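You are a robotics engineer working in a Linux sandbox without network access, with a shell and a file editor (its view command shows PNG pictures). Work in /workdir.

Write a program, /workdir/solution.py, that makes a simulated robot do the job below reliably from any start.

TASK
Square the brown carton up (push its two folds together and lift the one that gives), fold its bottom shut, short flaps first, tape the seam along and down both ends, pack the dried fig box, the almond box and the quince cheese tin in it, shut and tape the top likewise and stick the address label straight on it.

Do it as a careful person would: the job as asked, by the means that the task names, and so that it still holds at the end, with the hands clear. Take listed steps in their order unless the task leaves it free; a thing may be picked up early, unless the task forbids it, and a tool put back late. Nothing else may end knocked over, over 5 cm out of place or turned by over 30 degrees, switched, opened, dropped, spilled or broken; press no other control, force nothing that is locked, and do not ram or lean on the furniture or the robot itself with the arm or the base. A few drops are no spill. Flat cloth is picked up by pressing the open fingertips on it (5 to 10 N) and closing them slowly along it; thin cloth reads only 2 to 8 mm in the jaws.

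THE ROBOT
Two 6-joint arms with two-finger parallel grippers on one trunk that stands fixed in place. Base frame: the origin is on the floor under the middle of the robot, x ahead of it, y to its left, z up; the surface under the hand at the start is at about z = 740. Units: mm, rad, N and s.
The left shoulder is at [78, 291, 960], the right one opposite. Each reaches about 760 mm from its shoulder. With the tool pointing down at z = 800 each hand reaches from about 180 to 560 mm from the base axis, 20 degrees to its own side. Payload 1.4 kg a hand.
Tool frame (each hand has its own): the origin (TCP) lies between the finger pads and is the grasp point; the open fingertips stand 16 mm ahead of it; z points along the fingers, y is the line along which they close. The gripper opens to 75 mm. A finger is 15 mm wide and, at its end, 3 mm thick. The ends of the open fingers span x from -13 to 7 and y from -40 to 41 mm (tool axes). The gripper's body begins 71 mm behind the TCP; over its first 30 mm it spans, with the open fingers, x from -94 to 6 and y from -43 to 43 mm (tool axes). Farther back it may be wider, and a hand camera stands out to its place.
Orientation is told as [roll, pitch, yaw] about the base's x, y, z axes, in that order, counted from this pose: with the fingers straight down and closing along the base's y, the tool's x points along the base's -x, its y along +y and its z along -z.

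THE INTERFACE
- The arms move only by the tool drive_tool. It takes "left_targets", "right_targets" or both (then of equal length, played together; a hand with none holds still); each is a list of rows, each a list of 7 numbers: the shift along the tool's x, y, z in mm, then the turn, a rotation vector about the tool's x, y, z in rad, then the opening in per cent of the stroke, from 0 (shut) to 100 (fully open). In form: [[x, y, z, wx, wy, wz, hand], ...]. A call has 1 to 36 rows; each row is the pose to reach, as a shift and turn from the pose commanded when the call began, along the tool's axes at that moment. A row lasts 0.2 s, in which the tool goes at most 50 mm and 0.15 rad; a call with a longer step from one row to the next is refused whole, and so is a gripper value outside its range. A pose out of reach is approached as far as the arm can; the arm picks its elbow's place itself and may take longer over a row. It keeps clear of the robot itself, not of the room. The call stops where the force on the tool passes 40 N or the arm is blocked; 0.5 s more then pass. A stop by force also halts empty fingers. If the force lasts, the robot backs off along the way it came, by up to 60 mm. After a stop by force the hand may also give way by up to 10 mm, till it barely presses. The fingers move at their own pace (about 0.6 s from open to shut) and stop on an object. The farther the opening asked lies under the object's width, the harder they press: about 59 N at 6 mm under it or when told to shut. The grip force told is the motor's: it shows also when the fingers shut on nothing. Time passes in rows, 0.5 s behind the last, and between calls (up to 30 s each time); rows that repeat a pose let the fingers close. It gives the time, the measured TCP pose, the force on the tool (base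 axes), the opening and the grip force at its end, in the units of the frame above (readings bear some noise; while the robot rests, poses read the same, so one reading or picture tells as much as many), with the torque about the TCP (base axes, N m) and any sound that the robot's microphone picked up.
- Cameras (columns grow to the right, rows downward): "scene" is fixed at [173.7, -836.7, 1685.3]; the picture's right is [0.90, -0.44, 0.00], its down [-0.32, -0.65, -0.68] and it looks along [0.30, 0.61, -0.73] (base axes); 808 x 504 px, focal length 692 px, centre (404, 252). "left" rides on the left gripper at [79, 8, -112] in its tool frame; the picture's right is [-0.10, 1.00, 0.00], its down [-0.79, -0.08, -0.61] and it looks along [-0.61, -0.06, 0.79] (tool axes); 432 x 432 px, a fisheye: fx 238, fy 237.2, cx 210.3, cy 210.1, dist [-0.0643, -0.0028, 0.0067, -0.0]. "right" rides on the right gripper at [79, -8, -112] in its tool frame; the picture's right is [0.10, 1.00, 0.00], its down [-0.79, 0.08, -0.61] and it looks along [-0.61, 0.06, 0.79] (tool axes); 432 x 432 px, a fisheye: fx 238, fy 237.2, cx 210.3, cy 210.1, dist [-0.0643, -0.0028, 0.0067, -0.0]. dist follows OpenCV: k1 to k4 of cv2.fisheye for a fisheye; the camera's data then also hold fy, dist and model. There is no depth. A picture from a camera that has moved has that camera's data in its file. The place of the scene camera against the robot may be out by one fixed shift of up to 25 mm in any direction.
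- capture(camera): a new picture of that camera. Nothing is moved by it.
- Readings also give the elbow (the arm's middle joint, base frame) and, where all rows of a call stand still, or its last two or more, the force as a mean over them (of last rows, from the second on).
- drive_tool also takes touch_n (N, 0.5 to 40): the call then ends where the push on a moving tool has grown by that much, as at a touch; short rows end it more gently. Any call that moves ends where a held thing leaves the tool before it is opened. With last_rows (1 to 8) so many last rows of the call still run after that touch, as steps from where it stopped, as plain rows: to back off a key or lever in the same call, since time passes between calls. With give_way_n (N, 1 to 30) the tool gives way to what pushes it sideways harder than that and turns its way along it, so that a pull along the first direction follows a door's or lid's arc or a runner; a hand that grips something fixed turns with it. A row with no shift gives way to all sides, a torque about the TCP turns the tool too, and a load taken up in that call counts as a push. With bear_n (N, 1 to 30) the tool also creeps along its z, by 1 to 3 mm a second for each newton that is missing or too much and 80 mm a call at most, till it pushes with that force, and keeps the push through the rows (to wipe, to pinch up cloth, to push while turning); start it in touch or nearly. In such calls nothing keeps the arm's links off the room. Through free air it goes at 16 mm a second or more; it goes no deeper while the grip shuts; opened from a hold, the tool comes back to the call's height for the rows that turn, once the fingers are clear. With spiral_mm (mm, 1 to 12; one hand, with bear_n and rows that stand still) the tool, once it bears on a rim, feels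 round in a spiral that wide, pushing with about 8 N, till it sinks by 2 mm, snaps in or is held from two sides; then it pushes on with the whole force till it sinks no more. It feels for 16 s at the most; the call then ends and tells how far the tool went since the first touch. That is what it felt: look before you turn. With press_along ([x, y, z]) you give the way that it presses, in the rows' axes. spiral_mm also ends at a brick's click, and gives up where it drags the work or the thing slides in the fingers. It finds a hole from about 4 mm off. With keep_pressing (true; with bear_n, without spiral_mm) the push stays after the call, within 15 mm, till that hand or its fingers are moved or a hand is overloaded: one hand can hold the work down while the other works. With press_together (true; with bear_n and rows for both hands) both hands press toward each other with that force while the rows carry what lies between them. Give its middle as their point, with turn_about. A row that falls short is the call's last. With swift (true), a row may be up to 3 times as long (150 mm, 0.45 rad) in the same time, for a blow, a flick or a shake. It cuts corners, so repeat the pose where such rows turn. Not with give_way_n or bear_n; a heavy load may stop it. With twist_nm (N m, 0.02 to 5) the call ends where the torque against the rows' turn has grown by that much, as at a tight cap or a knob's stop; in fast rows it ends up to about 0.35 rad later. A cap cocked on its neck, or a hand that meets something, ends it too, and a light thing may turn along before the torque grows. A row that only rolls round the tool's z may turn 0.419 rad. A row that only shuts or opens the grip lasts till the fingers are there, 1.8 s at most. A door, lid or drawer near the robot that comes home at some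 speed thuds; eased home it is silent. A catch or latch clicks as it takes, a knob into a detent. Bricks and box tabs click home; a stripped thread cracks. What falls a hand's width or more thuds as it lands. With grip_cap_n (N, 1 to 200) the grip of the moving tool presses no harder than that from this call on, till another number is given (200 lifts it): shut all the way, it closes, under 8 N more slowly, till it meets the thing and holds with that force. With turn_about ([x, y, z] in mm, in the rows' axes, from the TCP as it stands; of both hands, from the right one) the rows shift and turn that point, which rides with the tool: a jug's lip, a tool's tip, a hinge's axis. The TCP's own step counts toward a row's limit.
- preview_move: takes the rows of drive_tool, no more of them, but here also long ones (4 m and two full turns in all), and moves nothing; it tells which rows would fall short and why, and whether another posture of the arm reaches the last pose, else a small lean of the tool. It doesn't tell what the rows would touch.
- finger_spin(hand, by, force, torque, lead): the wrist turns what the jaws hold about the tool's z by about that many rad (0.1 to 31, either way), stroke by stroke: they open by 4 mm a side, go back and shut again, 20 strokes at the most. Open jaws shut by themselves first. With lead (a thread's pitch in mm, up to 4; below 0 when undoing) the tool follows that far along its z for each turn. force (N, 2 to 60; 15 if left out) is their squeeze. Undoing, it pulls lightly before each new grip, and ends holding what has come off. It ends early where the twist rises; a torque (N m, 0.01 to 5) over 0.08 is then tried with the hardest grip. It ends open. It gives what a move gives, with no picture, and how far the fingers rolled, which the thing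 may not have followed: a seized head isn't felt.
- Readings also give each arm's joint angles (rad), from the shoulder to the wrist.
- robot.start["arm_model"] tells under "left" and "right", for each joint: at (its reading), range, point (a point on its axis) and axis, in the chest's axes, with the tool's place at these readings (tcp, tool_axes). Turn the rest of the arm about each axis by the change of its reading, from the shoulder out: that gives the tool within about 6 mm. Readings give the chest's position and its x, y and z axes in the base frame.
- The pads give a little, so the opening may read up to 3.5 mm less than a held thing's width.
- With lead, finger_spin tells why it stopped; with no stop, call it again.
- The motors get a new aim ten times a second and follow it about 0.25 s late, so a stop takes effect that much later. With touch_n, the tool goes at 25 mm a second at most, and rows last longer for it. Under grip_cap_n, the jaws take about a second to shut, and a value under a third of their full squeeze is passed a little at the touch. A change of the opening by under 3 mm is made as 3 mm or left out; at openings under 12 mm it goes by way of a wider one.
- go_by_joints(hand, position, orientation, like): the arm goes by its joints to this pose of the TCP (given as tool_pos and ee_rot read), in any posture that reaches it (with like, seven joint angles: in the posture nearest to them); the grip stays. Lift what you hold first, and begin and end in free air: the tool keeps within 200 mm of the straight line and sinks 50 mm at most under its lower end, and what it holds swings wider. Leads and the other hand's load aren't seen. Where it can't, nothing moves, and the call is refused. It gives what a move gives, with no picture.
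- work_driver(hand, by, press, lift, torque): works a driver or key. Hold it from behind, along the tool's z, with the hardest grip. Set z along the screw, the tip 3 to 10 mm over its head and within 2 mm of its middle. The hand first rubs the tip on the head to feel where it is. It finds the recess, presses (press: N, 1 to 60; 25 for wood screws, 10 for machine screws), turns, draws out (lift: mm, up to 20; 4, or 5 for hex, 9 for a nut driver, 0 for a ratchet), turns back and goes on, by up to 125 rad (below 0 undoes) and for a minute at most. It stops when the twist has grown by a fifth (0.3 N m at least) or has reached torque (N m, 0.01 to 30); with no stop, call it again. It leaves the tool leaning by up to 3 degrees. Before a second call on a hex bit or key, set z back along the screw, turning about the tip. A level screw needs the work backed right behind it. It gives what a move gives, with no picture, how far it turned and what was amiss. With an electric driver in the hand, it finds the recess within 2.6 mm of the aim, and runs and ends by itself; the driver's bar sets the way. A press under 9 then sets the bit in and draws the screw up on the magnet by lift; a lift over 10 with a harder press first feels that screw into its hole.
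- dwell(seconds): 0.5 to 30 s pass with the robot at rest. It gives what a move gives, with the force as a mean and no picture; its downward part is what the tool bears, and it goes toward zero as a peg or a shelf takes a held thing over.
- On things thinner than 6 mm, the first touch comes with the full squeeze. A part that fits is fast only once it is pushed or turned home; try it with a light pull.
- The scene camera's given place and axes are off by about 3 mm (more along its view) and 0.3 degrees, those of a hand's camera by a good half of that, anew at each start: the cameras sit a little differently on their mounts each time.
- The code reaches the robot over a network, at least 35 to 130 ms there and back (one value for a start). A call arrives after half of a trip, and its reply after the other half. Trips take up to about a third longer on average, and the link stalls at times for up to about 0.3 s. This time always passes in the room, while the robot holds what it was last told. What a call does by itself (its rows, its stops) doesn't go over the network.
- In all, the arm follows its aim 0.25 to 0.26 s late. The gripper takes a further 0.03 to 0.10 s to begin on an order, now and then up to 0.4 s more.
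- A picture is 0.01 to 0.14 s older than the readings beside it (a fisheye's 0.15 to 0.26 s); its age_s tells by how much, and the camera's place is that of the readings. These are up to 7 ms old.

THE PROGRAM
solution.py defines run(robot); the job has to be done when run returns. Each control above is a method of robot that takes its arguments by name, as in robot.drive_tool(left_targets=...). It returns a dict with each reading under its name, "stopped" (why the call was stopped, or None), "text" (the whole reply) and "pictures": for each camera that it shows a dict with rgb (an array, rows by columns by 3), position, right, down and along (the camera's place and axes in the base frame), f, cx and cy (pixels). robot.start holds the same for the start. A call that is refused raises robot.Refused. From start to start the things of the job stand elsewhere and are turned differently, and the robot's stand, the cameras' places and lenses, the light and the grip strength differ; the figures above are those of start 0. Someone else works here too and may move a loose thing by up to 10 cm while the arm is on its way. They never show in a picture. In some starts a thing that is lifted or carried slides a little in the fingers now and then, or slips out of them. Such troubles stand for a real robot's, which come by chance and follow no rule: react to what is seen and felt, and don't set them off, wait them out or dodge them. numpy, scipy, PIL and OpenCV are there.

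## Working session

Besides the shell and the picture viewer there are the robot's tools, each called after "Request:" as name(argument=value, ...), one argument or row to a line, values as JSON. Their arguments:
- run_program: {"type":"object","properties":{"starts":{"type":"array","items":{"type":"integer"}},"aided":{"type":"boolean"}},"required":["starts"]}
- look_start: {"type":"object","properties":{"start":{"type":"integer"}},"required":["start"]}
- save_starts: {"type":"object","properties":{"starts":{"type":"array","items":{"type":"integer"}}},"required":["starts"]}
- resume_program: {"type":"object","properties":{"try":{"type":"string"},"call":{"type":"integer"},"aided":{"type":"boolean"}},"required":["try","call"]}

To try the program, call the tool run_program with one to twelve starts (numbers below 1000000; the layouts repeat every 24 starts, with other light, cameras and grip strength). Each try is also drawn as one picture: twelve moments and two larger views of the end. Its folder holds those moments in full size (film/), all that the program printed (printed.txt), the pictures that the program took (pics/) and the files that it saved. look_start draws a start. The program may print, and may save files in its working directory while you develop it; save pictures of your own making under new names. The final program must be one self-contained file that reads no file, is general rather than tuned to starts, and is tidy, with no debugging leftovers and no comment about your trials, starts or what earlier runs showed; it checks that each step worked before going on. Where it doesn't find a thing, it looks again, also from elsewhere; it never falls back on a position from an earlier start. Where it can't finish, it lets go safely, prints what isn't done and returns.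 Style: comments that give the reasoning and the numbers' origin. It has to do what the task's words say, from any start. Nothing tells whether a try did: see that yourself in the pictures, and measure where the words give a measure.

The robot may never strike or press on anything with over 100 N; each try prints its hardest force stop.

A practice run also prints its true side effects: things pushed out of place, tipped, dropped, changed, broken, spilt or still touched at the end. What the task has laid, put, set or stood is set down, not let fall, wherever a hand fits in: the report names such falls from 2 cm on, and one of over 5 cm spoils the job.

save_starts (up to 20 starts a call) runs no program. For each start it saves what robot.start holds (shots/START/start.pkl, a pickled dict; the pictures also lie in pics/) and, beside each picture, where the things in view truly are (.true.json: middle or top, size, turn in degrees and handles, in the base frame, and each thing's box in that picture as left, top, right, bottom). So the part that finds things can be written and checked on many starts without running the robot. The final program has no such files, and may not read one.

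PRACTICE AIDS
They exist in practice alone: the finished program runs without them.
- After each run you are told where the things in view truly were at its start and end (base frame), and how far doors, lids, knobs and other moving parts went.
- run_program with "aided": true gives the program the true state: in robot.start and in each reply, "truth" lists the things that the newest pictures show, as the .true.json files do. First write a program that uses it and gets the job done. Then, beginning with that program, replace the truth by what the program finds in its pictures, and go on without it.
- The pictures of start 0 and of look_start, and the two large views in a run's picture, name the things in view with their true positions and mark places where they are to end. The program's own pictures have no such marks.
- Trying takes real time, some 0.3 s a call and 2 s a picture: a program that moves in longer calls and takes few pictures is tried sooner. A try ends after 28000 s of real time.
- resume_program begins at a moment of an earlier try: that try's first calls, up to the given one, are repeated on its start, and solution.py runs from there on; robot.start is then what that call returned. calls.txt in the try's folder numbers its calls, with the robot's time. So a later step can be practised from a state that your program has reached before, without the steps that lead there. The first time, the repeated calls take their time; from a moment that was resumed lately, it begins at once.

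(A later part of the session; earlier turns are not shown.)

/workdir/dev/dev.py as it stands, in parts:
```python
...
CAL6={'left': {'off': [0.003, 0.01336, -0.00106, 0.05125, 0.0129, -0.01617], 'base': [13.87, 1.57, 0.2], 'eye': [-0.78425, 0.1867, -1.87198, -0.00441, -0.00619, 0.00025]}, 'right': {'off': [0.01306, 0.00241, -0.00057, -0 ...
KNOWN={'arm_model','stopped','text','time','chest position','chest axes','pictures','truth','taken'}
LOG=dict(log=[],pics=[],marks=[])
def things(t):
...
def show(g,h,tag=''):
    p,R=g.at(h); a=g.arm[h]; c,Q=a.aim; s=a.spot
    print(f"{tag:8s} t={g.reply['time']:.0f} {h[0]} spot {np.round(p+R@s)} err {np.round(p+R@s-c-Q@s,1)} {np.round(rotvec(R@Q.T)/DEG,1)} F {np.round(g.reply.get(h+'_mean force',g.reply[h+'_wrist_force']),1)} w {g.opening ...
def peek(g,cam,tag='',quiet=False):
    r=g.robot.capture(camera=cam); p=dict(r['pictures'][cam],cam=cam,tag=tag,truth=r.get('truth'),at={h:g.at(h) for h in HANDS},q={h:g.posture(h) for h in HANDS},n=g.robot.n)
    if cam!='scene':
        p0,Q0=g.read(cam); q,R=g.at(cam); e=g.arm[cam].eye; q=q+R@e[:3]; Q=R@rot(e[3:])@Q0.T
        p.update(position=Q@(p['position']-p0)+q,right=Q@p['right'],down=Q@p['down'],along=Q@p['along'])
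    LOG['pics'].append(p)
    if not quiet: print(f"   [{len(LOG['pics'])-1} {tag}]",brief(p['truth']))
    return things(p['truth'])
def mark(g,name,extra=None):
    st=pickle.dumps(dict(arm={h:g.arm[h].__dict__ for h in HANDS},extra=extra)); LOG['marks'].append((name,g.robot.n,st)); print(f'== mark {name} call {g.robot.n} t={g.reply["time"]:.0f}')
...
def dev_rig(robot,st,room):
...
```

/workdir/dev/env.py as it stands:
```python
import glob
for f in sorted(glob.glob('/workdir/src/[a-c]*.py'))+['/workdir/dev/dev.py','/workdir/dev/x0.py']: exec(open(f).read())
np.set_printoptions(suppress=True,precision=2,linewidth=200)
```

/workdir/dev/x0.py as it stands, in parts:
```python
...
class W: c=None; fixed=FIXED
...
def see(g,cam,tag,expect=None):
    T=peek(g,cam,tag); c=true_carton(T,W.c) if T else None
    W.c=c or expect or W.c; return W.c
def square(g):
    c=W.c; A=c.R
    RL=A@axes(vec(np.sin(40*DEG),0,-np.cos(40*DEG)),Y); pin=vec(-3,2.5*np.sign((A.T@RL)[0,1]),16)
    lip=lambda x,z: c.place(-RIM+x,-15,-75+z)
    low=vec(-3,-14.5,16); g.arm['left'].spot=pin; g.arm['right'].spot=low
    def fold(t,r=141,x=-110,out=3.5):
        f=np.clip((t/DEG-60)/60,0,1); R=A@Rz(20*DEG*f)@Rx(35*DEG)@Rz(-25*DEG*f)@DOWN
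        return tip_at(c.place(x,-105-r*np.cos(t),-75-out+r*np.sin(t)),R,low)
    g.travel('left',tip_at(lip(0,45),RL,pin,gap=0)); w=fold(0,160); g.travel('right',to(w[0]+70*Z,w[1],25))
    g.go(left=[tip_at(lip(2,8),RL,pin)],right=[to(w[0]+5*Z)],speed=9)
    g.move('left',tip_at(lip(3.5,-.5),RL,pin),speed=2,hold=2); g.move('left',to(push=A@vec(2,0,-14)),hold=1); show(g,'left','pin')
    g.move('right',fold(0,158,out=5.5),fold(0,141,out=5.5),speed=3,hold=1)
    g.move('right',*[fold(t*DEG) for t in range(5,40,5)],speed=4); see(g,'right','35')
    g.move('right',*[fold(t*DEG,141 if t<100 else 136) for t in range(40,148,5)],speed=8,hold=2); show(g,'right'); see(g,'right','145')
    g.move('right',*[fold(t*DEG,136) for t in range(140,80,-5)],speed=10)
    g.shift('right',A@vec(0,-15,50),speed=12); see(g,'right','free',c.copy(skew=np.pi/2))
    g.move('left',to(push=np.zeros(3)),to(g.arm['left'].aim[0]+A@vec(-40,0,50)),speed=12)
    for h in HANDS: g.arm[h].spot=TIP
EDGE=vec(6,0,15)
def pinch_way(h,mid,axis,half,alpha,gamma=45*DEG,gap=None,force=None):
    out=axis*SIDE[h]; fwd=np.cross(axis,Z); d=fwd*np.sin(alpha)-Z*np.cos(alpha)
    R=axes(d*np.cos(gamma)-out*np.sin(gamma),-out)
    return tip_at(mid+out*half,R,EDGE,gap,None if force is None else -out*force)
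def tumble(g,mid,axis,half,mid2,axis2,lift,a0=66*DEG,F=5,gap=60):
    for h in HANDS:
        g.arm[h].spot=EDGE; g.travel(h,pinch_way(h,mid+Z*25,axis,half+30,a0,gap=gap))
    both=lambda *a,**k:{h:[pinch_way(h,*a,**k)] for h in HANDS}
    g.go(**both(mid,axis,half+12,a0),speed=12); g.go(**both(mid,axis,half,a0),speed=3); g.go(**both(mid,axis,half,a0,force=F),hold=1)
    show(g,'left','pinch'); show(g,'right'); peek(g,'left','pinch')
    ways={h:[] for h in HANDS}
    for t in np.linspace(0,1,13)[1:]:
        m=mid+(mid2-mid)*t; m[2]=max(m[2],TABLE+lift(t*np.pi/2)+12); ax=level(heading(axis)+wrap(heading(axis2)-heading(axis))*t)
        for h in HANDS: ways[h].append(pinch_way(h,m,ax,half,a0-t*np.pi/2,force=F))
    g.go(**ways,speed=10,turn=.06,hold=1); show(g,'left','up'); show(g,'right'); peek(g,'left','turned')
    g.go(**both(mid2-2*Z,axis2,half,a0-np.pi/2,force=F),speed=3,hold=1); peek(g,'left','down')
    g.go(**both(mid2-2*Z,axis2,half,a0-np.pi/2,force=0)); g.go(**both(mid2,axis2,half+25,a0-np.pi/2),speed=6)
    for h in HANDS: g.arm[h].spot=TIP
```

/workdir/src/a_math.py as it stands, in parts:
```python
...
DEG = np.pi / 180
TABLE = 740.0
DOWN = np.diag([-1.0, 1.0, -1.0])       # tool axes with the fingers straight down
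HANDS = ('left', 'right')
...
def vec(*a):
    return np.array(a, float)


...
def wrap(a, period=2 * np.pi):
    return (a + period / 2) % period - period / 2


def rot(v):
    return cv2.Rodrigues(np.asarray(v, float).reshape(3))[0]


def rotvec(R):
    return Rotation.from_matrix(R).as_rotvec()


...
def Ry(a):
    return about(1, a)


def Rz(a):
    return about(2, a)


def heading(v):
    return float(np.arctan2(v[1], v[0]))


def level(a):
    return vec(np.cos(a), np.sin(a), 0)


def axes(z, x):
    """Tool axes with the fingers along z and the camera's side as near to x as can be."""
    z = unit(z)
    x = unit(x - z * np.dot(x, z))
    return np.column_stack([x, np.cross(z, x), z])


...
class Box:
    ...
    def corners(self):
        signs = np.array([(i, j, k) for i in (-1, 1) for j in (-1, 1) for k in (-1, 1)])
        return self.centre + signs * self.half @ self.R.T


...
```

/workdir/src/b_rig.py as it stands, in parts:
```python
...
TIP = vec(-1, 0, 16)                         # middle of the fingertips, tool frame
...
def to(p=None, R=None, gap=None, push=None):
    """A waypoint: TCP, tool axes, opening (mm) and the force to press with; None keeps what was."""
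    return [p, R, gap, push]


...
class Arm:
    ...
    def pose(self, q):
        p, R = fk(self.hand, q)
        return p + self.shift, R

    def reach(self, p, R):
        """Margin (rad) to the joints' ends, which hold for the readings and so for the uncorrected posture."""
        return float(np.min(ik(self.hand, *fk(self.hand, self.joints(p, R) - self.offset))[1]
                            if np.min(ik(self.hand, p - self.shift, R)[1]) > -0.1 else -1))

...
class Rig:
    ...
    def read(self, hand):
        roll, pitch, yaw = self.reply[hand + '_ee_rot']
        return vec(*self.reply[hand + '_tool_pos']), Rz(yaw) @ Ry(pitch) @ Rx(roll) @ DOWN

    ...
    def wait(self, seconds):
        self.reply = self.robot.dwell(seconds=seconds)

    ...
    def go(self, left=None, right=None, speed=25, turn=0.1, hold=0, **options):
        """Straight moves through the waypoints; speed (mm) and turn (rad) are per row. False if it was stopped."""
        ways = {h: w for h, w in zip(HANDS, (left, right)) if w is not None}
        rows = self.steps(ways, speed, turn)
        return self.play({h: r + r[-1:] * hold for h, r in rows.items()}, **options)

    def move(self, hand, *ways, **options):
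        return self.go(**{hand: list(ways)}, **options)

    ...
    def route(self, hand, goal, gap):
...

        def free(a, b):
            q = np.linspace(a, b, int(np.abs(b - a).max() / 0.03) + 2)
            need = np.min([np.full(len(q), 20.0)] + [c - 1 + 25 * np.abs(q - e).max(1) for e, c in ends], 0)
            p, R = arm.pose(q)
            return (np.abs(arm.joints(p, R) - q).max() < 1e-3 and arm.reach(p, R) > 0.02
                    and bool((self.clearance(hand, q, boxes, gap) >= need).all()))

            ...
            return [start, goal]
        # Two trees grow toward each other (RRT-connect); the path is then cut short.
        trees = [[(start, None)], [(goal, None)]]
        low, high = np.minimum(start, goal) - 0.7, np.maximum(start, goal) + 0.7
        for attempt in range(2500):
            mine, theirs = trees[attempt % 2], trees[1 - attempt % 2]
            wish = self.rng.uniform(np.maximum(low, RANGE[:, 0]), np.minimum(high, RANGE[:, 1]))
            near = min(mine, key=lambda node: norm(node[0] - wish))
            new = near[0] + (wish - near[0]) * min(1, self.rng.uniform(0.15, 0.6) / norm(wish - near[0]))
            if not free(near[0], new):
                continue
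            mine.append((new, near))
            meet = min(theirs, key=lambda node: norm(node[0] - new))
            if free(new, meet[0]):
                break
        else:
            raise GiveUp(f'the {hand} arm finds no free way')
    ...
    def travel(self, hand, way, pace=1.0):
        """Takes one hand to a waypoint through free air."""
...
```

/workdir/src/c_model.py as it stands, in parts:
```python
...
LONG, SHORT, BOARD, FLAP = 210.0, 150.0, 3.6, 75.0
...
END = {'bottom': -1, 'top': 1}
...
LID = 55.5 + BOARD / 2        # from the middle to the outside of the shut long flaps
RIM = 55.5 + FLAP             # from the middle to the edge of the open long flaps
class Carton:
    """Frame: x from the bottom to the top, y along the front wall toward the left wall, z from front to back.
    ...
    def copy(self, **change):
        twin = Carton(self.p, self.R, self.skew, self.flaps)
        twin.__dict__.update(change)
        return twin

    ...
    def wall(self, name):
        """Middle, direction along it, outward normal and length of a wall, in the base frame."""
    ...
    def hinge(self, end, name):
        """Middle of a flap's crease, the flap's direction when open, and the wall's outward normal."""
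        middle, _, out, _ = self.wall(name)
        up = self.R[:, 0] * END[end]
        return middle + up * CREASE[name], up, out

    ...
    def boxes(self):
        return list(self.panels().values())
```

View /workdir/v/s.png

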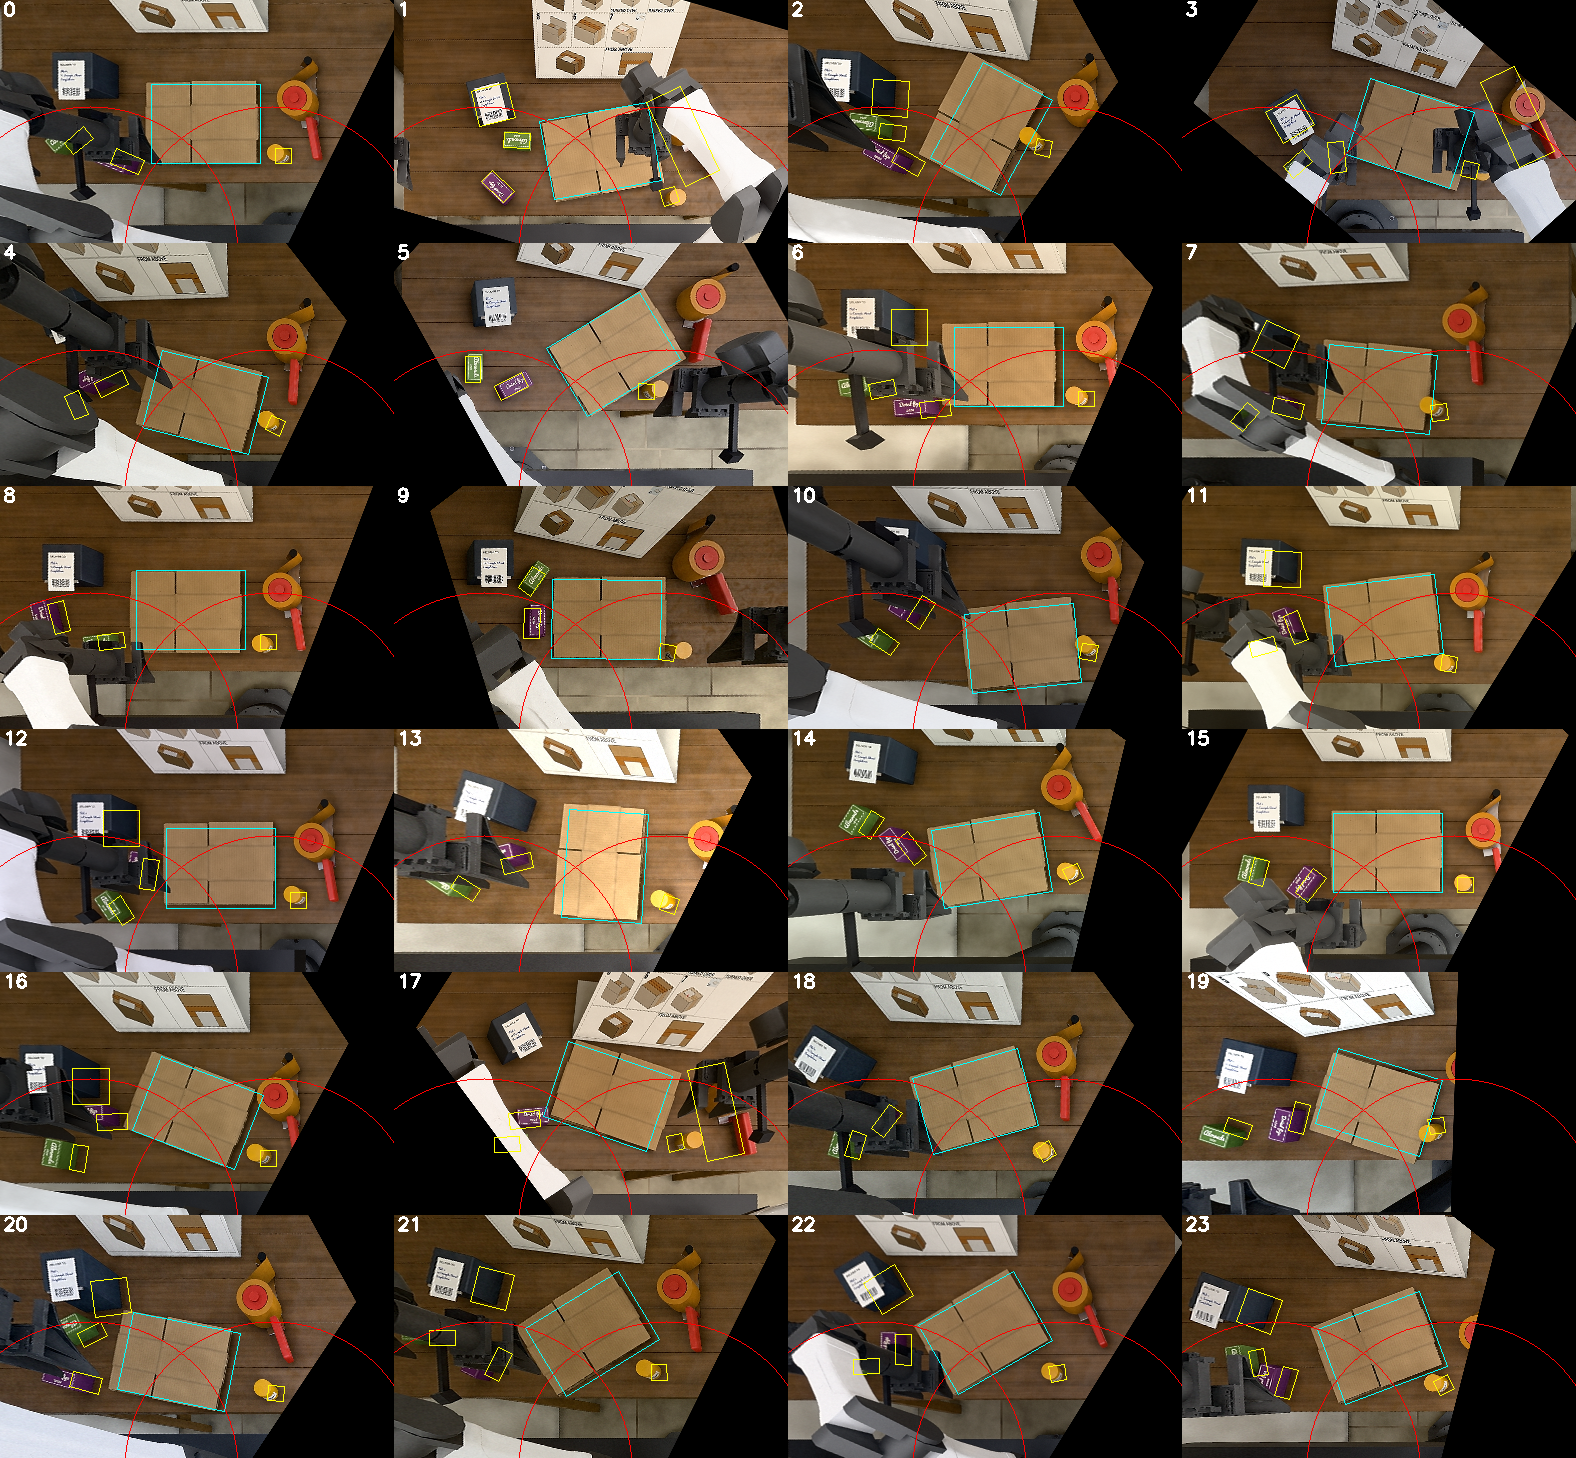

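```bash
cd /workdir && python3 - <<'E'
s=open('dev/x0.py').read()
s=s[:s.index('def tumble')]+'''def tumble(g,mid,axis,half,mid2,lift,a0=56*DEG,turn=-np.pi/2,F=9,gap=50,axis2=Y):
    both=lambda *a,**k:{h:[pinch_way(h,*a,**k)] for h in HANDS}
    for h in HANDS:
        g.arm[h].spot=EDGE; g.travel(h,pinch_way(h,mid+Z*25,axis,half+30,a0,gap=gap))
    g.go(**both(mid,axis,half+12,a0),speed=12); g.go(**both(mid,axis,half,a0),speed=3); g.go(**both(mid,axis,half,a0,force=F),hold=1)
    show(g,'left','pinch'); show(g,'right')
    ways={h:[] for h in HANDS}
    for t in np.linspace(0,1,13):
        u=min(1,2.5*t); m=mid+(mid2-mid)*u; m[2]=TABLE+max(lift(t*np.pi/2),lift(min(t+.04,1)*np.pi/2))+18; ax=level(heading(axis)+wrap(heading(axis2)-heading(axis))*u)
        for h in HANDS: ways[h].append(pinch_way(h,m,ax,half,a0+t*turn,force=F))
    g.go(**ways,speed=10,turn=.07,hold=1); show(g,'left','up'); show(g,'right'); peek(g,'left','turned')
    g.go(**both(mid2-2*Z,axis2,half,a0+turn,force=F),speed=4,hold=1); peek(g,'left','down')
    g.go(**both(mid2,axis2,half,a0+turn,force=0)); g.go(**both(mid2,axis2,half+30,a0+turn),speed=6)
    for h in HANDS: g.arm[h].spot=TIP
'''
s=s.replace("gamma=45*DEG","gamma=65*DEG").replace("range(40,148,5)","range(40,138,5)").replace("range(140,80,-5)","range(130,80,-5)")
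open('dev/x0.py','w').write(s)
s=open('src/b_rig.py').read()
s=s.replace("c - 1 + 25 * np.abs","c - 1 + 15 * np.abs").replace("arm.reach(p, R) > 0.02\n","arm.reach(p, R) >= reach\n").replace("        def free(a, b):","        reach = min(0.03, arm.reach(*arm.aim) - 1e-3, arm.reach(*arm.pose(goal)) - 1e-3)\n\n        def free(a, b):").replace("\n\n        reach = min(0.03","\n        reach = min(0.03").replace("uniform(0.15, 0.6)","uniform(0.08, 0.6)")
open('src/b_rig.py','w').write(s)
E
cat > dev/x2.py <<'E'
def exp(robot,st):
    g=dev_rig(robot,st,room); W.c=Carton(0,0); W.c.__dict__.update(st['extra'])
    c=W.c; mid=(c.wall('left')[0]+c.wall('right')[0])/2
    tumble(g,mid,c.R[:,1],LONG/2+BOARD,vec(435,0,TABLE+RIM),lambda t:78.6*np.cos(t)+RIM*np.sin(t))
    see(g,'left','stands',Carton(vec(435,0,TABLE+RIM),Ry(np.pi/2))); peek(g,'scene'); mark(g,'stands',W.c.__dict__)
E
dev/B dev/x2.py 018 squared
```

```text
   !! t=13 apart 267 reach {'r': 0.09} obst {'r': 34}
   !! t=17 apart 241 reach {'l': 0.32, 'r': 0.1} obst {'l': -3, 'r': 25}
   !! t=18 apart 217 reach {'l': 0.29, 'r': 0.12} obst {'l': -3, 'r': 27}
   !! t=19 apart 217 reach {'l': 0.29, 'r': 0.13} obst {'l': -3, 'r': 34}
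   !! t=21 apart 217 reach {'l': 0.24, 'r': 0.13} obst {'l': 4, 'r': 40}
   !! t=31 apart 229 reach {'l': 0.25, 'r': 0.05} obst {'l': 22, 'r': 61}
== mark stands call 10 t=33resume 018_start6 call 15
```

Request:
resume_program(
  try="018_start6",
  call=15,
  aided=true,
)

```text
start 6: the program ran to its end; ended at 84 s after 14 calls; force stops 1, the hardest at 40 N; side effects: none; picture: runs/021_start6/film.png
truly, at the start (base frame, mm): dried fig box middle [353.0, 113.0, 758.0], turned -84.0 degrees; brown carton inside top [440.0, -55.0, 818.0], turned -90.0 degrees; almond box middle [417.0, 288.0, 757.0], turned -80.0 degrees; quince cheese tin middle [385.0, -385.0, 762.0], turned -90.0 degrees; address label middle [595.0, 200.0, 815.0], turned -90.0 degrees; brown carton back bottom flap middle [396.0, -205.0, 751.0], turned to 0.0 degrees (shut 90.0, open 0.0); brown carton right bottom flap middle [400.0, -235.0, 744.0], turned to -0.0 degrees (shut 90.0, open 0.0); brown carton back wall middle [490.0, -205.0, 751.0], turned to 178.0 degrees (shut 90.0, open 0.0); brown carton front bottom flap middle [396.0, -55.0, 742.0], turned to 0.0 degrees (shut 90.0, open 0.0); brown carton right wall middle [490.0, -235.0, 744.0], turned to 2.0 degrees (shut 90.0, open 0.0); brown carton left bottom flap middle [400.0, -25.0, 748.0], turned to 0.0 degrees (shut 90.0, open 0.0); brown carton left wall middle [490.0, -25.0, 748.0], turned to 2.0 degrees (shut 90.0, open 0.0); brown carton back top flap middle [584.0, -205.0, 751.0], turned to 0.0 degrees (shut 90.0, open 0.0); brown carton right top flap middle [580.0, -235.0, 744.0], turned to -0.0 degrees (shut 90.0, open 0.0); label feeder middle [621.0, 200.0, 777.0], turned -90.0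 degrees; brown carton front top flap middle [584.0, -55.0, 742.0], turned to 0.0 degrees (shut 90.0, open 0.0)
truly, at the end (base frame, mm): dried fig box middle [351.0, 146.0, 758.0], turned -85.0 degrees; almond box middle [417.0, 288.0, 757.0], turned -80.0 degrees; quince cheese tin middle [385.0, -385.0, 762.0], turned -90.0 degrees; address label middle [597.0, 198.0, 815.0], turned -88.0 degrees; brown carton right wall middle [457.0, -120.0, 818.0], turned to 84.8 degrees (shut 90.0, open 0.0); brown carton left wall middle [445.0, 94.0, 819.0], turned to 84.8 degrees (shut 90.0, open 0.0); brown carton right bottom flap middle [367.0, -124.0, 818.0], turned to 1.3 degrees (shut 90.0, open 0.0); brown carton left bottom flap middle [355.0, 88.0, 818.0], turned to 1.5 degrees (shut 90.0, open 0.0); brown carton left top flap middle [535.0, 99.0, 819.0], turned to 0.0 degrees (shut 90.0, open 0.0); brown carton right top flap middle [547.0, -114.0, 818.0], turned to -0.0 degrees (shut 90.0, open 0.0); brown carton back wall middle [451.0, -20.0, 895.0], turned to 95.2 degrees (shut 90.0, open 0.0); brown carton back bottom flap middle [358.0, -25.0, 894.0], turned to 1.3 degrees (shut 90.0, open 0.0); brown carton back top flap middle [545.0, -14.0, 895.0], turned to 0.0 degrees (shut 90.0, open 0.0); brown carton front bottom flap middle [357.0, -12.0, 742.0], turned to 0.7 degrees (shut 90.0, open 0.0); label feeder middle [623.0, 198.0, 777.0], turned -88.0 degrees; brown carton front top flap middle [544.0, -1.0, 743.0], turned to 1.2 degrees (shut 90.0, open 0.0)
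truly, parts that move: brown carton back bottom flap turns from 90 (shut) to 0 (open) degrees: 0 at the start, 0 to 1.6 on the way, 1.3 at the end; brown carton right bottom flap turns from 90 (shut) to 0 (open) degrees: -0 at the start, -0 to 1.5 on the way, 1.3 at the end; brown carton back wall turns from 90 (shut) to 0 (open) degrees: 178 at the start, 93.5 to 178 on the way, 95.2 at the end; brown carton front bottom flap turns from 90 (shut) to 0 (open) degrees: 0 at the start, -0.1 to 0.7 on the way, 0.7 at the end; brown carton right wall turns from 90 (shut) to 0 (open) degrees: 2 at the start, 2 to 86.5 on the way, 84.8 at the end; brown carton left bottom flap turns from 90 (shut) to 0 (open) degrees: 0 at the start, 0 to 1.8 on the way, 1.5 at the end; brown carton left wall turns from 90 (shut) to 0 (open) degrees: 2 at the start, 2 to 86.5 on the way, 84.8 at the end; brown carton back top flap turns from 90 (shut) to 0 (open) degrees: 0 at the start, 0 to 0 on the way, 0 at the end
```

```bash
cd /workdir && dev/L 170
```

```text
   >> #20 t=69 stops so far : 1, the hardest at 40 N
   STOP #20 stopped in row 4 (left hand): the force on the tool passed its limit at 40 N (the readings are from after the stop); the commanded pose is now the measured on
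   >> #21 t=71 stops so far : 1, the hardest at 40 N
pinch    t=71 l spot [486.  54. 838.] err [-6.   7.5 19.7] [-1.8 -3.2 -1.7] F [-21.9  19.6  17.1] w 49.7
         t=71 r spot [ 489. -164.  819.] err [-3.7  6.8  0.3] [0.5 1.  0.8] F [ 0.7 -5.9  1.2] w 50.3
   >> #22 t=78 stops so far : 1, the hardest at 40 N
up       t=78 l spot [444.  91. 924.] err [  8.6 -17.8  35.4] [-6.2 -1.9  1.8] F [1.1 2.5 7.2] w 49.2
         t=78 r spot [430. -93. 894.] err [-5.3 15.3  5.8] [ 1.4 -0.8  1.6] F [-2.1 -2.   0.5] w 50.0
   [0 turned] bB=1 fB=1 lB=2 rB=1 bT=0 fT=1 lT=0 rT=-0 rw=63 c=[446  38 862] x[ 1.    0.06 -0.01] y[-0.06  0.85 -0.52]
   >> #24 t=80 stops so far : 1, the hardest at 40 N
   [1 down] bB=1 fB=1 lB=2 rB=1 bT=0 fT=1 lT=0 rT=-0 rw=56 c=[445  41 862] x[1.   0.03 0.  ] y[-0.02  0.85 -0.52]
   >> #26 t=82 stops so far : 1, the hardest at 40 N
   >> #27 t=83 stops so far : 1, the hardest at 40 N
   [2 stands] bB=1 fB=1 lB=2 rB=1 bT=0 lT=0 rT=-0 rw=85 c=[451  -6 819] x[1.   0.06 0.  ] y[-0.06  1.    0.  ]
   [3 ] bB=1 fB=1 lB=2 rB=1 bT=0 lT=0 rT=-0 rw=85 c=[451  -6 819] x[1.   0.06 0.  ] y[-0.06  1.    0.  ]
== mark stands call 29 t=83
```

```bash
cd /workdir && python3 - <<'E'
s=open('dev/x0.py').read()
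s=s[:s.index('def tumble')]+'''def tumble(g,c,off,xy,a0=56*DEG,turn=np.pi/2,F=9,gap=50):
    mid=(c.wall('left')[0]+c.wall('right')[0])/2+off; axis=c.R[:,1]*np.sign(c.R[1,1]); half=LONG/2+BOARD
    both=lambda *a,**k:{h:[pinch_way(h,*a,**k)] for h in HANDS}
    for h in HANDS:
        g.arm[h].spot=EDGE; g.travel(h,pinch_way(h,mid+Z*25,axis,half+30,a0,gap=gap))
    g.go(**both(mid,axis,half+12,a0),speed=12); g.go(**both(mid,axis,half,a0),speed=3); g.go(**both(mid,axis,half,a0,force=F),hold=1)
    show(g,'left','pinch'); show(g,'right')
    ways={h:[] for h in HANDS}; pts=np.vstack([b.corners() for b in c.boxes()])-mid; yaw=heading(axis)-np.pi/2
    Q=lambda t:Ry(np.clip(t,0,1)*turn)@Rz(-yaw*min(1,2.5*t)); low=lambda t:-(pts@Q(t).T)[:,2].min()
    for t in np.linspace(0,1,13):
        m=mid+(vec(*xy,0)-mid)*min(1,2.5*t); m[2]=TABLE+max(low(t),low(t+.04))+18
        for h in HANDS: ways[h].append(pinch_way(h,m,Q(t)@axis,half,a0-t*turn,force=F))
    g.go(**ways,speed=10,turn=.07,hold=1); show(g,'left','up'); show(g,'right'); peek(g,'left','turned')
    m[2]=TABLE+low(1); a=a0-turn
    g.go(**both(m-2*Z,Y,half,a,force=F),speed=4,hold=1); peek(g,'left','down')
    g.go(**both(m,Y,half,a,force=0)); g.go(**both(m,Y,half+25,a),speed=6)
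    for h in HANDS: g.arm[h].spot=TIP
    return c.copy(p=m+Q(1)@(c.p-mid),R=Q(1)@c.R)
'''
open('dev/x0.py','w').write(s)
s=open('dev/dev.py').read()
s=s.replace("'truth','taken'}\nLOG","'truth','taken','stops so far'}\nLOG")
open('dev/dev.py','w').write(s)
E
cat > dev/x2.py <<'E'
def exp(robot,st):
    g=dev_rig(robot,st,room); W.c=Carton(0,0); W.c.__dict__.update(st['extra'])
    c=tumble(g,W.c,Z*25,(450,0))
    see(g,'left','stands',c); peek(g,'scene'); mark(g,'stands',W.c.__dict__)
E
dev/B dev/x2.py 018 squared
```

```text
   !! t=14 apart 249 reach {'r': 0.09} obst {'r': 58}
   !! t=18 apart 241 reach {'l': 0.32, 'r': 0.1} obst {'l': 20, 'r': 43}
   !! t=22 apart 217 reach {'l': 0.24, 'r': 0.1} obst {'l': 24, 'r': 57}
   !! t=29 apart 217 reach {'l': 0.24, 'r': 0.11} obst {'l': 36, 'r': 87}
   !! t=32 apart 227 reach {'l': 0.24, 'r': 0.02} obst {'l': 24, 'r': 64}
== mark stands call 10 t=34resume 018_start6 call 15
```

Request:
resume_program(
  try="018_start6",
  call=15,
  aided=true,
)

```text
start 6: the program ran to its end; ended at 84 s after 14 calls; force stops 0; side effects: parcel back is still touched; picture: runs/022_start6/film.png
truly, at the start (base frame, mm): dried fig box middle [353.0, 113.0, 758.0], turned -84.0 degrees; brown carton inside top [440.0, -55.0, 818.0], turned -90.0 degrees; almond box middle [417.0, 288.0, 757.0], turned -80.0 degrees; quince cheese tin middle [385.0, -385.0, 762.0], turned -90.0 degrees; address label middle [595.0, 200.0, 815.0], turned -90.0 degrees; brown carton back bottom flap middle [396.0, -205.0, 751.0], turned to 0.0 degrees (shut 90.0, open 0.0); brown carton right bottom flap middle [400.0, -235.0, 744.0], turned to -0.0 degrees (shut 90.0, open 0.0); brown carton back wall middle [490.0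, -205.0, 751.0], turned to 178.0 degrees (shut 90.0, open 0.0); brown carton front bottom flap middle [396.0, -55.0, 742.0], turned to 0.0 degrees (shut 90.0, open 0.0); brown carton right wall middle [490.0, -235.0, 744.0], turned to 2.0 degrees (shut 90.0, open 0.0); brown carton left bottom flap middle [400.0, -25.0, 748.0], turned to 0.0 degrees (shut 90.0, open 0.0); brown carton left wall middle [490.0, -25.0, 748.0], turned to 2.0 degrees (shut 90.0, open 0.0); brown carton back top flap middle [584.0, -205.0, 751.0], turned to 0.0 degrees (shut 90.0, open 0.0); brown carton right top flap middle [580.0, -235.0, 744.0], turned to -0.0 degrees (shut 90.0, open 0.0); label feeder middle [621.0, 200.0, 777.0], turned -90.0 degrees; brown carton front top flap middle [584.0, -55.0, 742.0], turned to 0.0 degrees (shut 90.0, open 0.0)
truly, at the end (base frame, mm): dried fig box middle [332.0, 180.0, 758.0], turned -81.0 degrees; brown carton inside top [390.0, 31.0, 821.0], turned -82.0 degrees; almond box middle [417.0, 288.0, 757.0], turned -80.0 degrees; quince cheese tin middle [385.0, -385.0, 762.0], turned -90.0 degrees; address label middle [595.0, 200.0, 815.0], turned -90.0 degrees; brown carton back wall middle [455.0, -73.0, 846.0], turned to 137.9 degrees (shut 90.0, open 0.0); brown carton right wall middle [462.0, -122.0, 791.0], turned to 42.1 degrees (shut 90.0, open 0.0); brown carton left wall middle [432.0, 88.0, 799.0], turned to 42.1 degrees (shut 90.0, open 0.0); brown carton left top flap middle [521.0, 101.0, 799.0], turned to 0.0 degrees (shut 90.0, open 0.0); brown carton back bottom flap middle [362.0, -86.0, 845.0], turned to 1.3 degrees (shut 90.0, open 0.0); brown carton right bottom flap middle [373.0, -134.0, 792.0], turned to 0.9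 degrees (shut 90.0, open 0.0); brown carton back top flap middle [548.0, -60.0, 846.0], turned to 0.0 degrees (shut 90.0, open 0.0); brown carton right top flap middle [551.0, -109.0, 791.0], turned to -0.0 degrees (shut 90.0, open 0.0); brown carton left bottom flap middle [343.0, 75.0, 798.0], turned to 1.5 degrees (shut 90.0, open 0.0); brown carton front bottom flap middle [346.0, 26.0, 744.0], turned to 0.4 degrees (shut 90.0, open 0.0); label feeder middle [621.0, 200.0, 777.0], turned -90.0 degrees
truly, parts that move: brown carton back bottom flap turns from 90 (shut) to 0 (open) degrees: 0 at the start, 0 to 1.6 on the way, 1.3 at the end; brown carton right bottom flap turns from 90 (shut) to 0 (open) degrees: -0 at the start, -0 to 1.5 on the way, 0.9 at the end; brown carton back wall turns from 90 (shut) to 0 (open) degrees: 178 at the start, 90.6 to 178 on the way, 137.9 at the end; brown carton front bottom flap turns from 90 (shut) to 0 (open) degrees: 0 at the start, -0.1 to 0.4 on the way, 0.4 at the end; brown carton right wall turns from 90 (shut) to 0 (open) degrees: 2 at the start, 2 to 89.4 on the way, 42.1 at the end; brown carton left bottom flap turns from 90 (shut) to 0 (open) degrees: 0 at the start, 0 to 1.5 on the way, 1.5 at the end; brown carton left wall turns from 90 (shut) to 0 (open) degrees: 2 at the start, 2 to 89.4 on the way, 42.1 at the end; brown carton back top flap turns from 90 (shut) to 0 (open) degrees: 0 at the start, 0 to 0 on the way, 0 at the end
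```

```bash
cd /workdir && dev/L 170
```

```text
pinch    t=71 l spot [491.  47. 845.] err [-0.9  0.4  1.1] [-0.1 -0.  -0.1] F [-3.8 12.1  4.4] w 49.8
         t=71 r spot [ 493. -171.  844.] err [-0.5  0.1  1.3] [0.4 0.1 0. ] F [ 2.2 -9.3 -0.9] w 50.0
up       t=78 l spot [448.  93. 901.] err [ -2.7 -15.8  12.1] [-2.4 -0.8 -1. ] F [-3.2 -1.6  2.2] w 49.7
         t=78 r spot [456. -89. 938.] err [ 6.3 20.  49.7] [ 7.4 -3.7 -1.1] F [-5.3 -0.4 10.2] w 49.5
   [0 turned] bB=2 fB=0 lB=1 rB=1 bT=0 fT=1 lT=0 rT=-0 rw=87 c=[457 -15 819] x[ 0.99  0.15 -0.  ] y[-0.15  0.99  0.  ]
   [1 down] bB=2 fB=0 lB=1 rB=1 bT=0 fT=1 lT=0 rT=-0 rw=88 c=[458 -14 819] x[ 0.99  0.15 -0.  ] y[-0.15  0.99  0.  ]
   [2 stands] bB=1 fB=0 lB=2 rB=1 bT=0 lT=0 rT=-0 rw=42 c=[439  38 821] x[ 0.99  0.14 -0.  ] y[-0.14  0.99  0.02]
   [3 ] bB=1 fB=0 lB=2 rB=1 bT=0 lT=0 rT=-0 rw=42 c=[439  38 821] x[ 0.99  0.14 -0.  ] y[-0.14  0.99  0.02]
== mark stands call 29 t=83
```

```bash
cd /workdir && cat > dev/x2.py <<'E'
def exp(robot,st):
    g=dev_rig(robot,st,room); W.c=Carton(0,0); W.c.__dict__.update(st['extra'])
    c=W.c; a0=56*DEG; F=9; mid=(c.wall('left')[0]+c.wall('right')[0])/2+Z*25; axis=c.R[:,1]; half=LONG/2+BOARD
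    both=lambda *a,**k:{h:[pinch_way(h,*a,**k)] for h in HANDS}
    for h in HANDS:
        g.arm[h].spot=EDGE; g.travel(h,pinch_way(h,mid+Z*25,axis,half+30,a0,gap=50))
    g.go(**both(mid,axis,half+12,a0),speed=12); g.go(**both(mid,axis,half,a0),speed=3); g.go(**both(mid,axis,half,a0,force=F),hold=1)
    def step(m,a,F,tag):
        g.go(**both(m,axis,half,a,force=F),speed=5,turn=.04,hold=1); show(g,'left',tag); show(g,'right'); peek(g,'left',tag)
    step(mid+Z*15,a0,F,'up15'); step(mid+Z*30,a0,F,'up30'); g.wait(5); peek(g,'left','wait')
    m=mid+vec(-40,55,30); step(m,a0,F,'side')
    step(m+Z*10,a0-10*DEG,F,'10'); step(m+Z*20,a0-20*DEG,F,'20'); step(m+Z*30,a0-40*DEG,F,'40')
E
dev/B dev/x2.py 018 squared
```

```text
   !! t=14 apart 249 reach {'r': 0.09} obst {'r': 58}
   !! t=18 apart 241 reach {'l': 0.32, 'r': 0.1} obst {'l': 20, 'r': 43}resume 018_start6 call 15
```

Request:
resume_program(
  try="018_start6",
  call=15,
  aided=true,
)

```text
start 6: the program ran to its end; ended at 91 s after 20 calls; force stops 0; side effects: parcel right is still touched; parcel left is still touched; picture: runs/023_start6/film.png
truly, at the start (base frame, mm): dried fig box middle [353.0, 113.0, 758.0], turned -84.0 degrees; brown carton inside top [440.0, -55.0, 818.0], turned -90.0 degrees; almond box middle [417.0, 288.0, 757.0], turned -80.0 degrees; quince cheese tin middle [385.0, -385.0, 762.0], turned -90.0 degrees; address label middle [595.0, 200.0, 815.0], turned -90.0 degrees; brown carton back bottom flap middle [396.0, -205.0, 751.0], turned to 0.0 degrees (shut 90.0, open 0.0); brown carton right bottom flap middle [400.0, -235.0, 744.0], turned to -0.0 degrees (shut 90.0, open 0.0); brown carton back wall middle [490.0, -205.0, 751.0],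 turned to 178.0 degrees (shut 90.0, open 0.0); brown carton front bottom flap middle [396.0, -55.0, 742.0], turned to 0.0 degrees (shut 90.0, open 0.0); brown carton right wall middle [490.0, -235.0, 744.0], turned to 2.0 degrees (shut 90.0, open 0.0); brown carton left bottom flap middle [400.0, -25.0, 748.0], turned to 0.0 degrees (shut 90.0, open 0.0); brown carton left wall middle [490.0, -25.0, 748.0], turned to 2.0 degrees (shut 90.0, open 0.0); brown carton back top flap middle [584.0, -205.0, 751.0], turned to 0.0 degrees (shut 90.0, open 0.0); brown carton right top flap middle [580.0, -235.0, 744.0], turned to -0.0 degrees (shut 90.0, open 0.0); label feeder middle [621.0, 200.0, 777.0], turned -90.0 degrees; brown carton front top flap middle [584.0, -55.0, 742.0], turned to 0.0 degrees (shut 90.0, open 0.0)
truly, at the end (base frame, mm): dried fig box middle [344.0, 152.0, 758.0], turned -86.0 degrees; almond box middle [417.0, 288.0, 757.0], turned -80.0 degrees; quince cheese tin middle [385.0, -385.0, 762.0], turned -90.0 degrees; address label middle [595.0, 200.0, 815.0], turned -90.0 degrees; brown carton right wall middle [461.0, -93.0, 900.0], turned to 60.2 degrees (shut 90.0, open 0.0); brown carton right bottom flap middle [371.0, -104.0, 900.0], turned to 1.4 degrees (shut 90.0, open 0.0); brown carton left wall middle [433.0, 102.0, 818.0], turned to 60.2 degrees (shut 90.0, open 0.0); brown carton back wall middle [448.0, -3.0, 935.0], turned to 119.8 degrees (shut 90.0, open 0.0); brown carton right top flap middle [550.0, -80.0, 899.0], turned to -0.0 degrees (shut 90.0, open 0.0); brown carton left top flap middle [522.0, 115.0, 818.0], turned to 0.0 degrees (shut 90.0, open 0.0); brown carton back bottom flap middle [355.0, -17.0, 934.0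], turned to 1.5 degrees (shut 90.0, open 0.0); brown carton back top flap middle [541.0, 10.0, 935.0], turned to 0.0 degrees (shut 90.0, open 0.0); brown carton left bottom flap middle [344.0, 89.0, 818.0], turned to 1.4 degrees (shut 90.0, open 0.0); brown carton front bottom flap middle [353.0, 0.0, 783.0], turned to -0.0 degrees (shut 90.0, open 0.0); label feeder middle [621.0, 200.0, 777.0], turned -90.0 degrees; red tape gun middle [514.0, -466.0, 769.0], turned 10.0 degrees
truly, parts that move: brown carton back bottom flap turns from 90 (shut) to 0 (open) degrees: 0 at the start, 0 to 1.6 on the way, 1.5 at the end; brown carton right bottom flap turns from 90 (shut) to 0 (open) degrees: -0 at the start, -0 to 1.5 on the way, 1.4 at the end; brown carton back wall turns from 90 (shut) to 0 (open) degrees: 178 at the start, 91 to 178 on the way, 119.8 at the end; brown carton front bottom flap turns from 90 (shut) to 0 (open) degrees: 0 at the start, -0.1 to 0 on the way, -0 at the end; brown carton right wall turns from 90 (shut) to 0 (open) degrees: 2 at the start, 2 to 89 on the way, 60.2 at the end; brown carton left bottom flap turns from 90 (shut) to 0 (open) degrees: 0 at the start, 0 to 1.6 on the way, 1.4 at the end; brown carton left wall turns from 90 (shut) to 0 (open) degrees: 2 at the start, 2 to 89 on the way, 60.2 at the end; brown carton back top flap turns from 90 (shut) to 0 (open) degrees: 0 at the start, 0 to 0 on the way, 0 at the end
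```

```bash
cd /workdir && dev/L 170 | sed 's/bB=.*rw/rw/'
```

```text
up15     t=72 l spot [488.  47. 852.] err [-3.6  1.  -6.9] [ 0.2  1.  -0. ] F [ 0.3  8.6 -4.4] w 49.7
         t=72 r spot [ 491. -170.  854.] err [-1.7  0.8 -4.4] [ 0.   1.4 -0. ] F [ 3.  -9.2 -2.3] w 50.0
   [0 up15] rw=88 c=[491 -59 826] x[ 1.    0.02 -0.02] y[-0.02  1.   -0.02]
up30     t=74 l spot [490.  47. 866.] err [-2.   0.9 -7.5] [0.2 1.  0.1] F [ 2.3  8.5 -4.4] w 49.7
         t=74 r spot [ 492. -170.  869.] err [-0.7  0.7 -4.6] [-0.2  1.4 -0.2] F [ 3.9 -9.3 -3.3] w 50.0
   [1 up30] rw=88 c=[492 -59 840] x[ 1.    0.02 -0.02] y[-0.02  1.   -0.02]
   [2 wait] rw=88 c=[492 -59 840] x[ 1.    0.02 -0.02] y[-0.02  1.   -0.02]
side     t=84 l spot [450. 100. 867.] err [-2.  -1.  -6.4] [0.7 0.7 0.1] F [ 1.9  6.1 -5.1] w 49.7
         t=84 r spot [ 453. -116.  869.] err [ 0.4 -0.4 -3.8] [-0.4  0.9 -0.4] F [ 4.  -9.2 -3.1] w 50.0
   [3 side] rw=88 c=[453  -4 841] x[ 1.    0.02 -0.01] y[-0.02  1.   -0.02]
10       t=86 l spot [447.  92. 883.] err [-5.1 -8.9 -0.3] [-0.   0.3 -1.5] F [ 0.3  2.  -2.3] w 49.7
         t=86 r spot [ 448. -101.  881.] err [-5.2 14.7 -2.4] [-0.3  0.3  1.6] F [ 3.9 -1.8 -5.3] w 50.0
   [4 10] rw=59 c=[455  39 870] x[ 0.97  0.18 -0.17] y[-0.23  0.9  -0.36]
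20       t=88 l spot [443.  90. 896.] err [ -9.2 -10.7   2.7] [-1.2  0.4 -2.6] F [-0.5  1.1 -3.4] w 49.7
         t=88 r spot [ 444. -100.  891.] err [-9.2 16.4 -2.1] [0.1 0.  2.4] F [-1.2 -1.4 -2.8] w 50.0
   [5 20] rw=58 c=[443  42 853] x[ 0.99  0.16 -0.  ] y[-0.14  0.91 -0.38]
40       t=91 l spot [445.  89. 910.] err [ -7.2 -12.2   6. ] [-1.6 -0.2 -2.2] F [-4.3  0.4  1.4] w 49.7
         t=91 r spot [ 444. -100.  903.] err [-9.2 16.5 -0.4] [ 0.2 -0.5  2.6] F [-2.9 -0.2  0. ] w 50.0
   [6 40] rw=60 c=[442  43 853] x[ 0.99  0.14 -0.  ] y[-0.13  0.91 -0.39]
```

```bash
cd /workdir
cat >> dev/x0.py <<'E'
def stand_pose(xy,psi,end='bottom'):
    "that end up, left wall toward heading psi"
    x=Z*END[end]; y=level(psi); return Carton(vec(*xy,TABLE+(RIM if end=='bottom' else LID)),np.column_stack([x,y,np.cross(x,y)]))
def flap_grip(c,end,w,ang,r=55,beta=0,cam=-1,along=0,gap=None):
    crease,up,out=c.hinge(end,w); d=up*np.cos(ang)-out*np.sin(ang); y=c.wall(w)[1]
    if w in('front','back'): y=c.R[:,1]
    return to(crease+d*r+y*along,axes(-d*np.cos(beta)+y*np.sin(beta),y*cam),gap)
E
cat > dev/x2.py <<'E'
def exp(robot,st):
    g=dev_rig(robot,st,room); W.c=Carton(0,0); W.c.__dict__.update(st['extra'])
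    c=W.c; h='right'; b=20*DEG; g.arm[h].spot=np.zeros(3)
    g.travel('left',to(vec(330,260,1000),DOWN))
    w=flap_grip(c,'bottom','back',-15*DEG,beta=b,gap=50); w0=flap_grip(c,'bottom','back',-4*DEG,beta=b)
    g.travel(h,to(w0[0]-c.R[:,0]*60,w[1],50)); g.move(h,to(w0[0]),speed=10); g.move(h,to(w[0],gap=0),hold=4); show(g,h,'grip'); peek(g,'left','grip')
    goal=stand_pose((420,-30),20*DEG)
    e=flap_grip(goal,'bottom','back',20*DEG,beta=b)
    ways=[]; spin=rotvec(w[1].T@e[1])
    for t in np.linspace(0,1,9)[1:]:
        p=w[0]+(e[0]-w[0])*t; p[2]=w[0][2]+(e[0][2]+30-w[0][2])*min(1,1.6*t); ways.append(to(p,w[1]@rot(spin*t)))
    for k in range(0,8,2): g.move(h,*ways[k:k+2],speed=12,turn=.08,hold=2); show(g,h,'way'); peek(g,'left' if k<6 else 'right','way')
    g.move(h,to(e[0]),speed=5,hold=1); show(g,h,'down'); peek(g,'right','down')
    g.move(h,*[flap_grip(goal,'bottom','back',a*DEG,beta=b) for a in(10,0)],speed=5,turn=.06,hold=1); show(g,h,'down'); peek(g,'right','upright'); mark(g,'held',goal.__dict__)
    g.move(h,to(gap=40),hold=3); see(g,'right','free',goal); peek(g,'scene'); mark(g,'stands',W.c.__dict__)
E
dev/B dev/x2.py 018 squared
```

```text
   !! t=22 apart 172 reach {'r': 0.1} obst {'r': 268}
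== mark held call 10 t=28
== mark stands call 11 t=30resume 018_start6 call 15
```

Request:
resume_program(
  try="018_start6",
  call=15,
  aided=true,
)

```text
start 6: the program ran to its end; ended at 79 s after 20 calls; force stops 0; side effects: none; picture: runs/024_start6/film.png
truly, at the start (base frame, mm): dried fig box middle [353.0, 113.0, 758.0], turned -84.0 degrees; brown carton inside top [440.0, -55.0, 818.0], turned -90.0 degrees; almond box middle [417.0, 288.0, 757.0], turned -80.0 degrees; quince cheese tin middle [385.0, -385.0, 762.0], turned -90.0 degrees; address label middle [595.0, 200.0, 815.0], turned -90.0 degrees; brown carton back bottom flap middle [396.0, -205.0, 751.0], turned to 0.0 degrees (shut 90.0, open 0.0); brown carton right bottom flap middle [400.0, -235.0, 744.0], turned to -0.0 degrees (shut 90.0, open 0.0); brown carton back wall middle [490.0, -205.0, 751.0], turned to 178.0 degrees (shut 90.0, open 0.0); brown carton front bottom flap middle [396.0, -55.0, 742.0], turned to 0.0 degrees (shut 90.0, open 0.0); brown carton right wall middle [490.0, -235.0, 744.0], turned to 2.0 degrees (shut 90.0, open 0.0); brown carton left bottom flap middle [400.0, -25.0, 748.0], turned to 0.0 degrees (shut 90.0, open 0.0); brown carton left wall middle [490.0, -25.0, 748.0], turned to 2.0 degrees (shut 90.0, open 0.0); brown carton back top flap middle [584.0, -205.0, 751.0], turned to 0.0 degrees (shut 90.0, open 0.0); brown carton right top flap middle [580.0, -235.0, 744.0], turned to -0.0 degrees (shut 90.0, open 0.0); label feeder middle [621.0, 200.0, 777.0], turned -90.0 degrees; brown carton front top flap middle [584.0, -55.0, 742.0], turned to 0.0 degrees (shut 90.0, open 0.0)
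truly, at the end (base frame, mm): brown carton middle [472.0, 41.0, 871.0], turned -160.0 degrees; dried fig box middle [352.0, 127.0, 758.0], turned -82.0 degrees; brown carton inside top [498.0, -32.0, 921.0], turned -160.0 degrees; almond box middle [417.0, 288.0, 757.0], turned -80.0 degrees; quince cheese tin middle [385.0, -385.0, 762.0], turned -90.0 degrees; brown carton back bottom flap middle [451.0, -112.0, 965.0], turned to -1.1 degrees (shut 90.0, open 0.0); brown carton right bottom flap middle [361.0, -70.0, 961.0], turned to 0.7 degrees (shut 90.0, open 0.0); brown carton back wall middle [451.0, -111.0, 871.0], turned to 118.3 degrees (shut 90.0, open 0.0); brown carton right wall middle [360.0, -70.0, 871.0], turned to 61.7 degrees (shut 90.0, open 0.0); brown carton front bottom flap middle [472.0, 41.0, 965.0], turned to -0.1 degrees (shut 90.0, open 0.0); brown carton left bottom flap middle [561.0, 0.0, 961.0], turned to 1.4 degrees (shut 90.0, open 0.0); brown carton left wall middle [562.0, -1.0, 871.0], turned to 61.7 degrees (shut 90.0, open 0.0); brown carton back top flap middle [451.0, -111.0, 778.0], turned to 0.0 degrees (shut 90.0, open 0.0); brown carton right top flap middle [361.0, -70.0, 782.0], turned to 0.1 degrees (shut 90.0, open 0.0); brown carton front top flap middle [472.0, 40.0, 778.0], turned to 1.4 degrees (shut 90.0, open 0.0); brown carton left top flap middle [563.0, -1.0, 782.0], turned to -1.4 degrees (shut 90.0, open 0.0)
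truly, parts that move: brown carton back bottom flap turns from 90 (shut) to 0 (open) degrees: 0 at the start, -10.6 to 1.6 on the way, -1.1 at the end; brown carton right bottom flap turns from 90 (shut) to 0 (open) degrees: -0 at the start, -0 to 1.5 on the way, 0.7 at the end; brown carton back wall turns from 90 (shut) to 0 (open) degrees: 178 at the start, 95.3 to 178 on the way, 118.3 at the end; brown carton front bottom flap turns from 90 (shut) to 0 (open) degrees: 0 at the start, -0.1 to 0 on the way, -0.1 at the end; brown carton right wall turns from 90 (shut) to 0 (open) degrees: 2 at the start, 2 to 84.7 on the way, 61.7 at the end; brown carton left bottom flap turns from 90 (shut) to 0 (open) degrees: 0 at the start, 0 to 1.4 on the way, 1.4 at the end; brown carton left wall turns from 90 (shut) to 0 (open) degrees: 2 at the start, 2 to 84.7 on the way, 61.7 at the end; brown carton back top flap turns from 90 (shut) to 0 (open) degrees: 0 at the start, 0 to 0 on the way, 0 at the end
```

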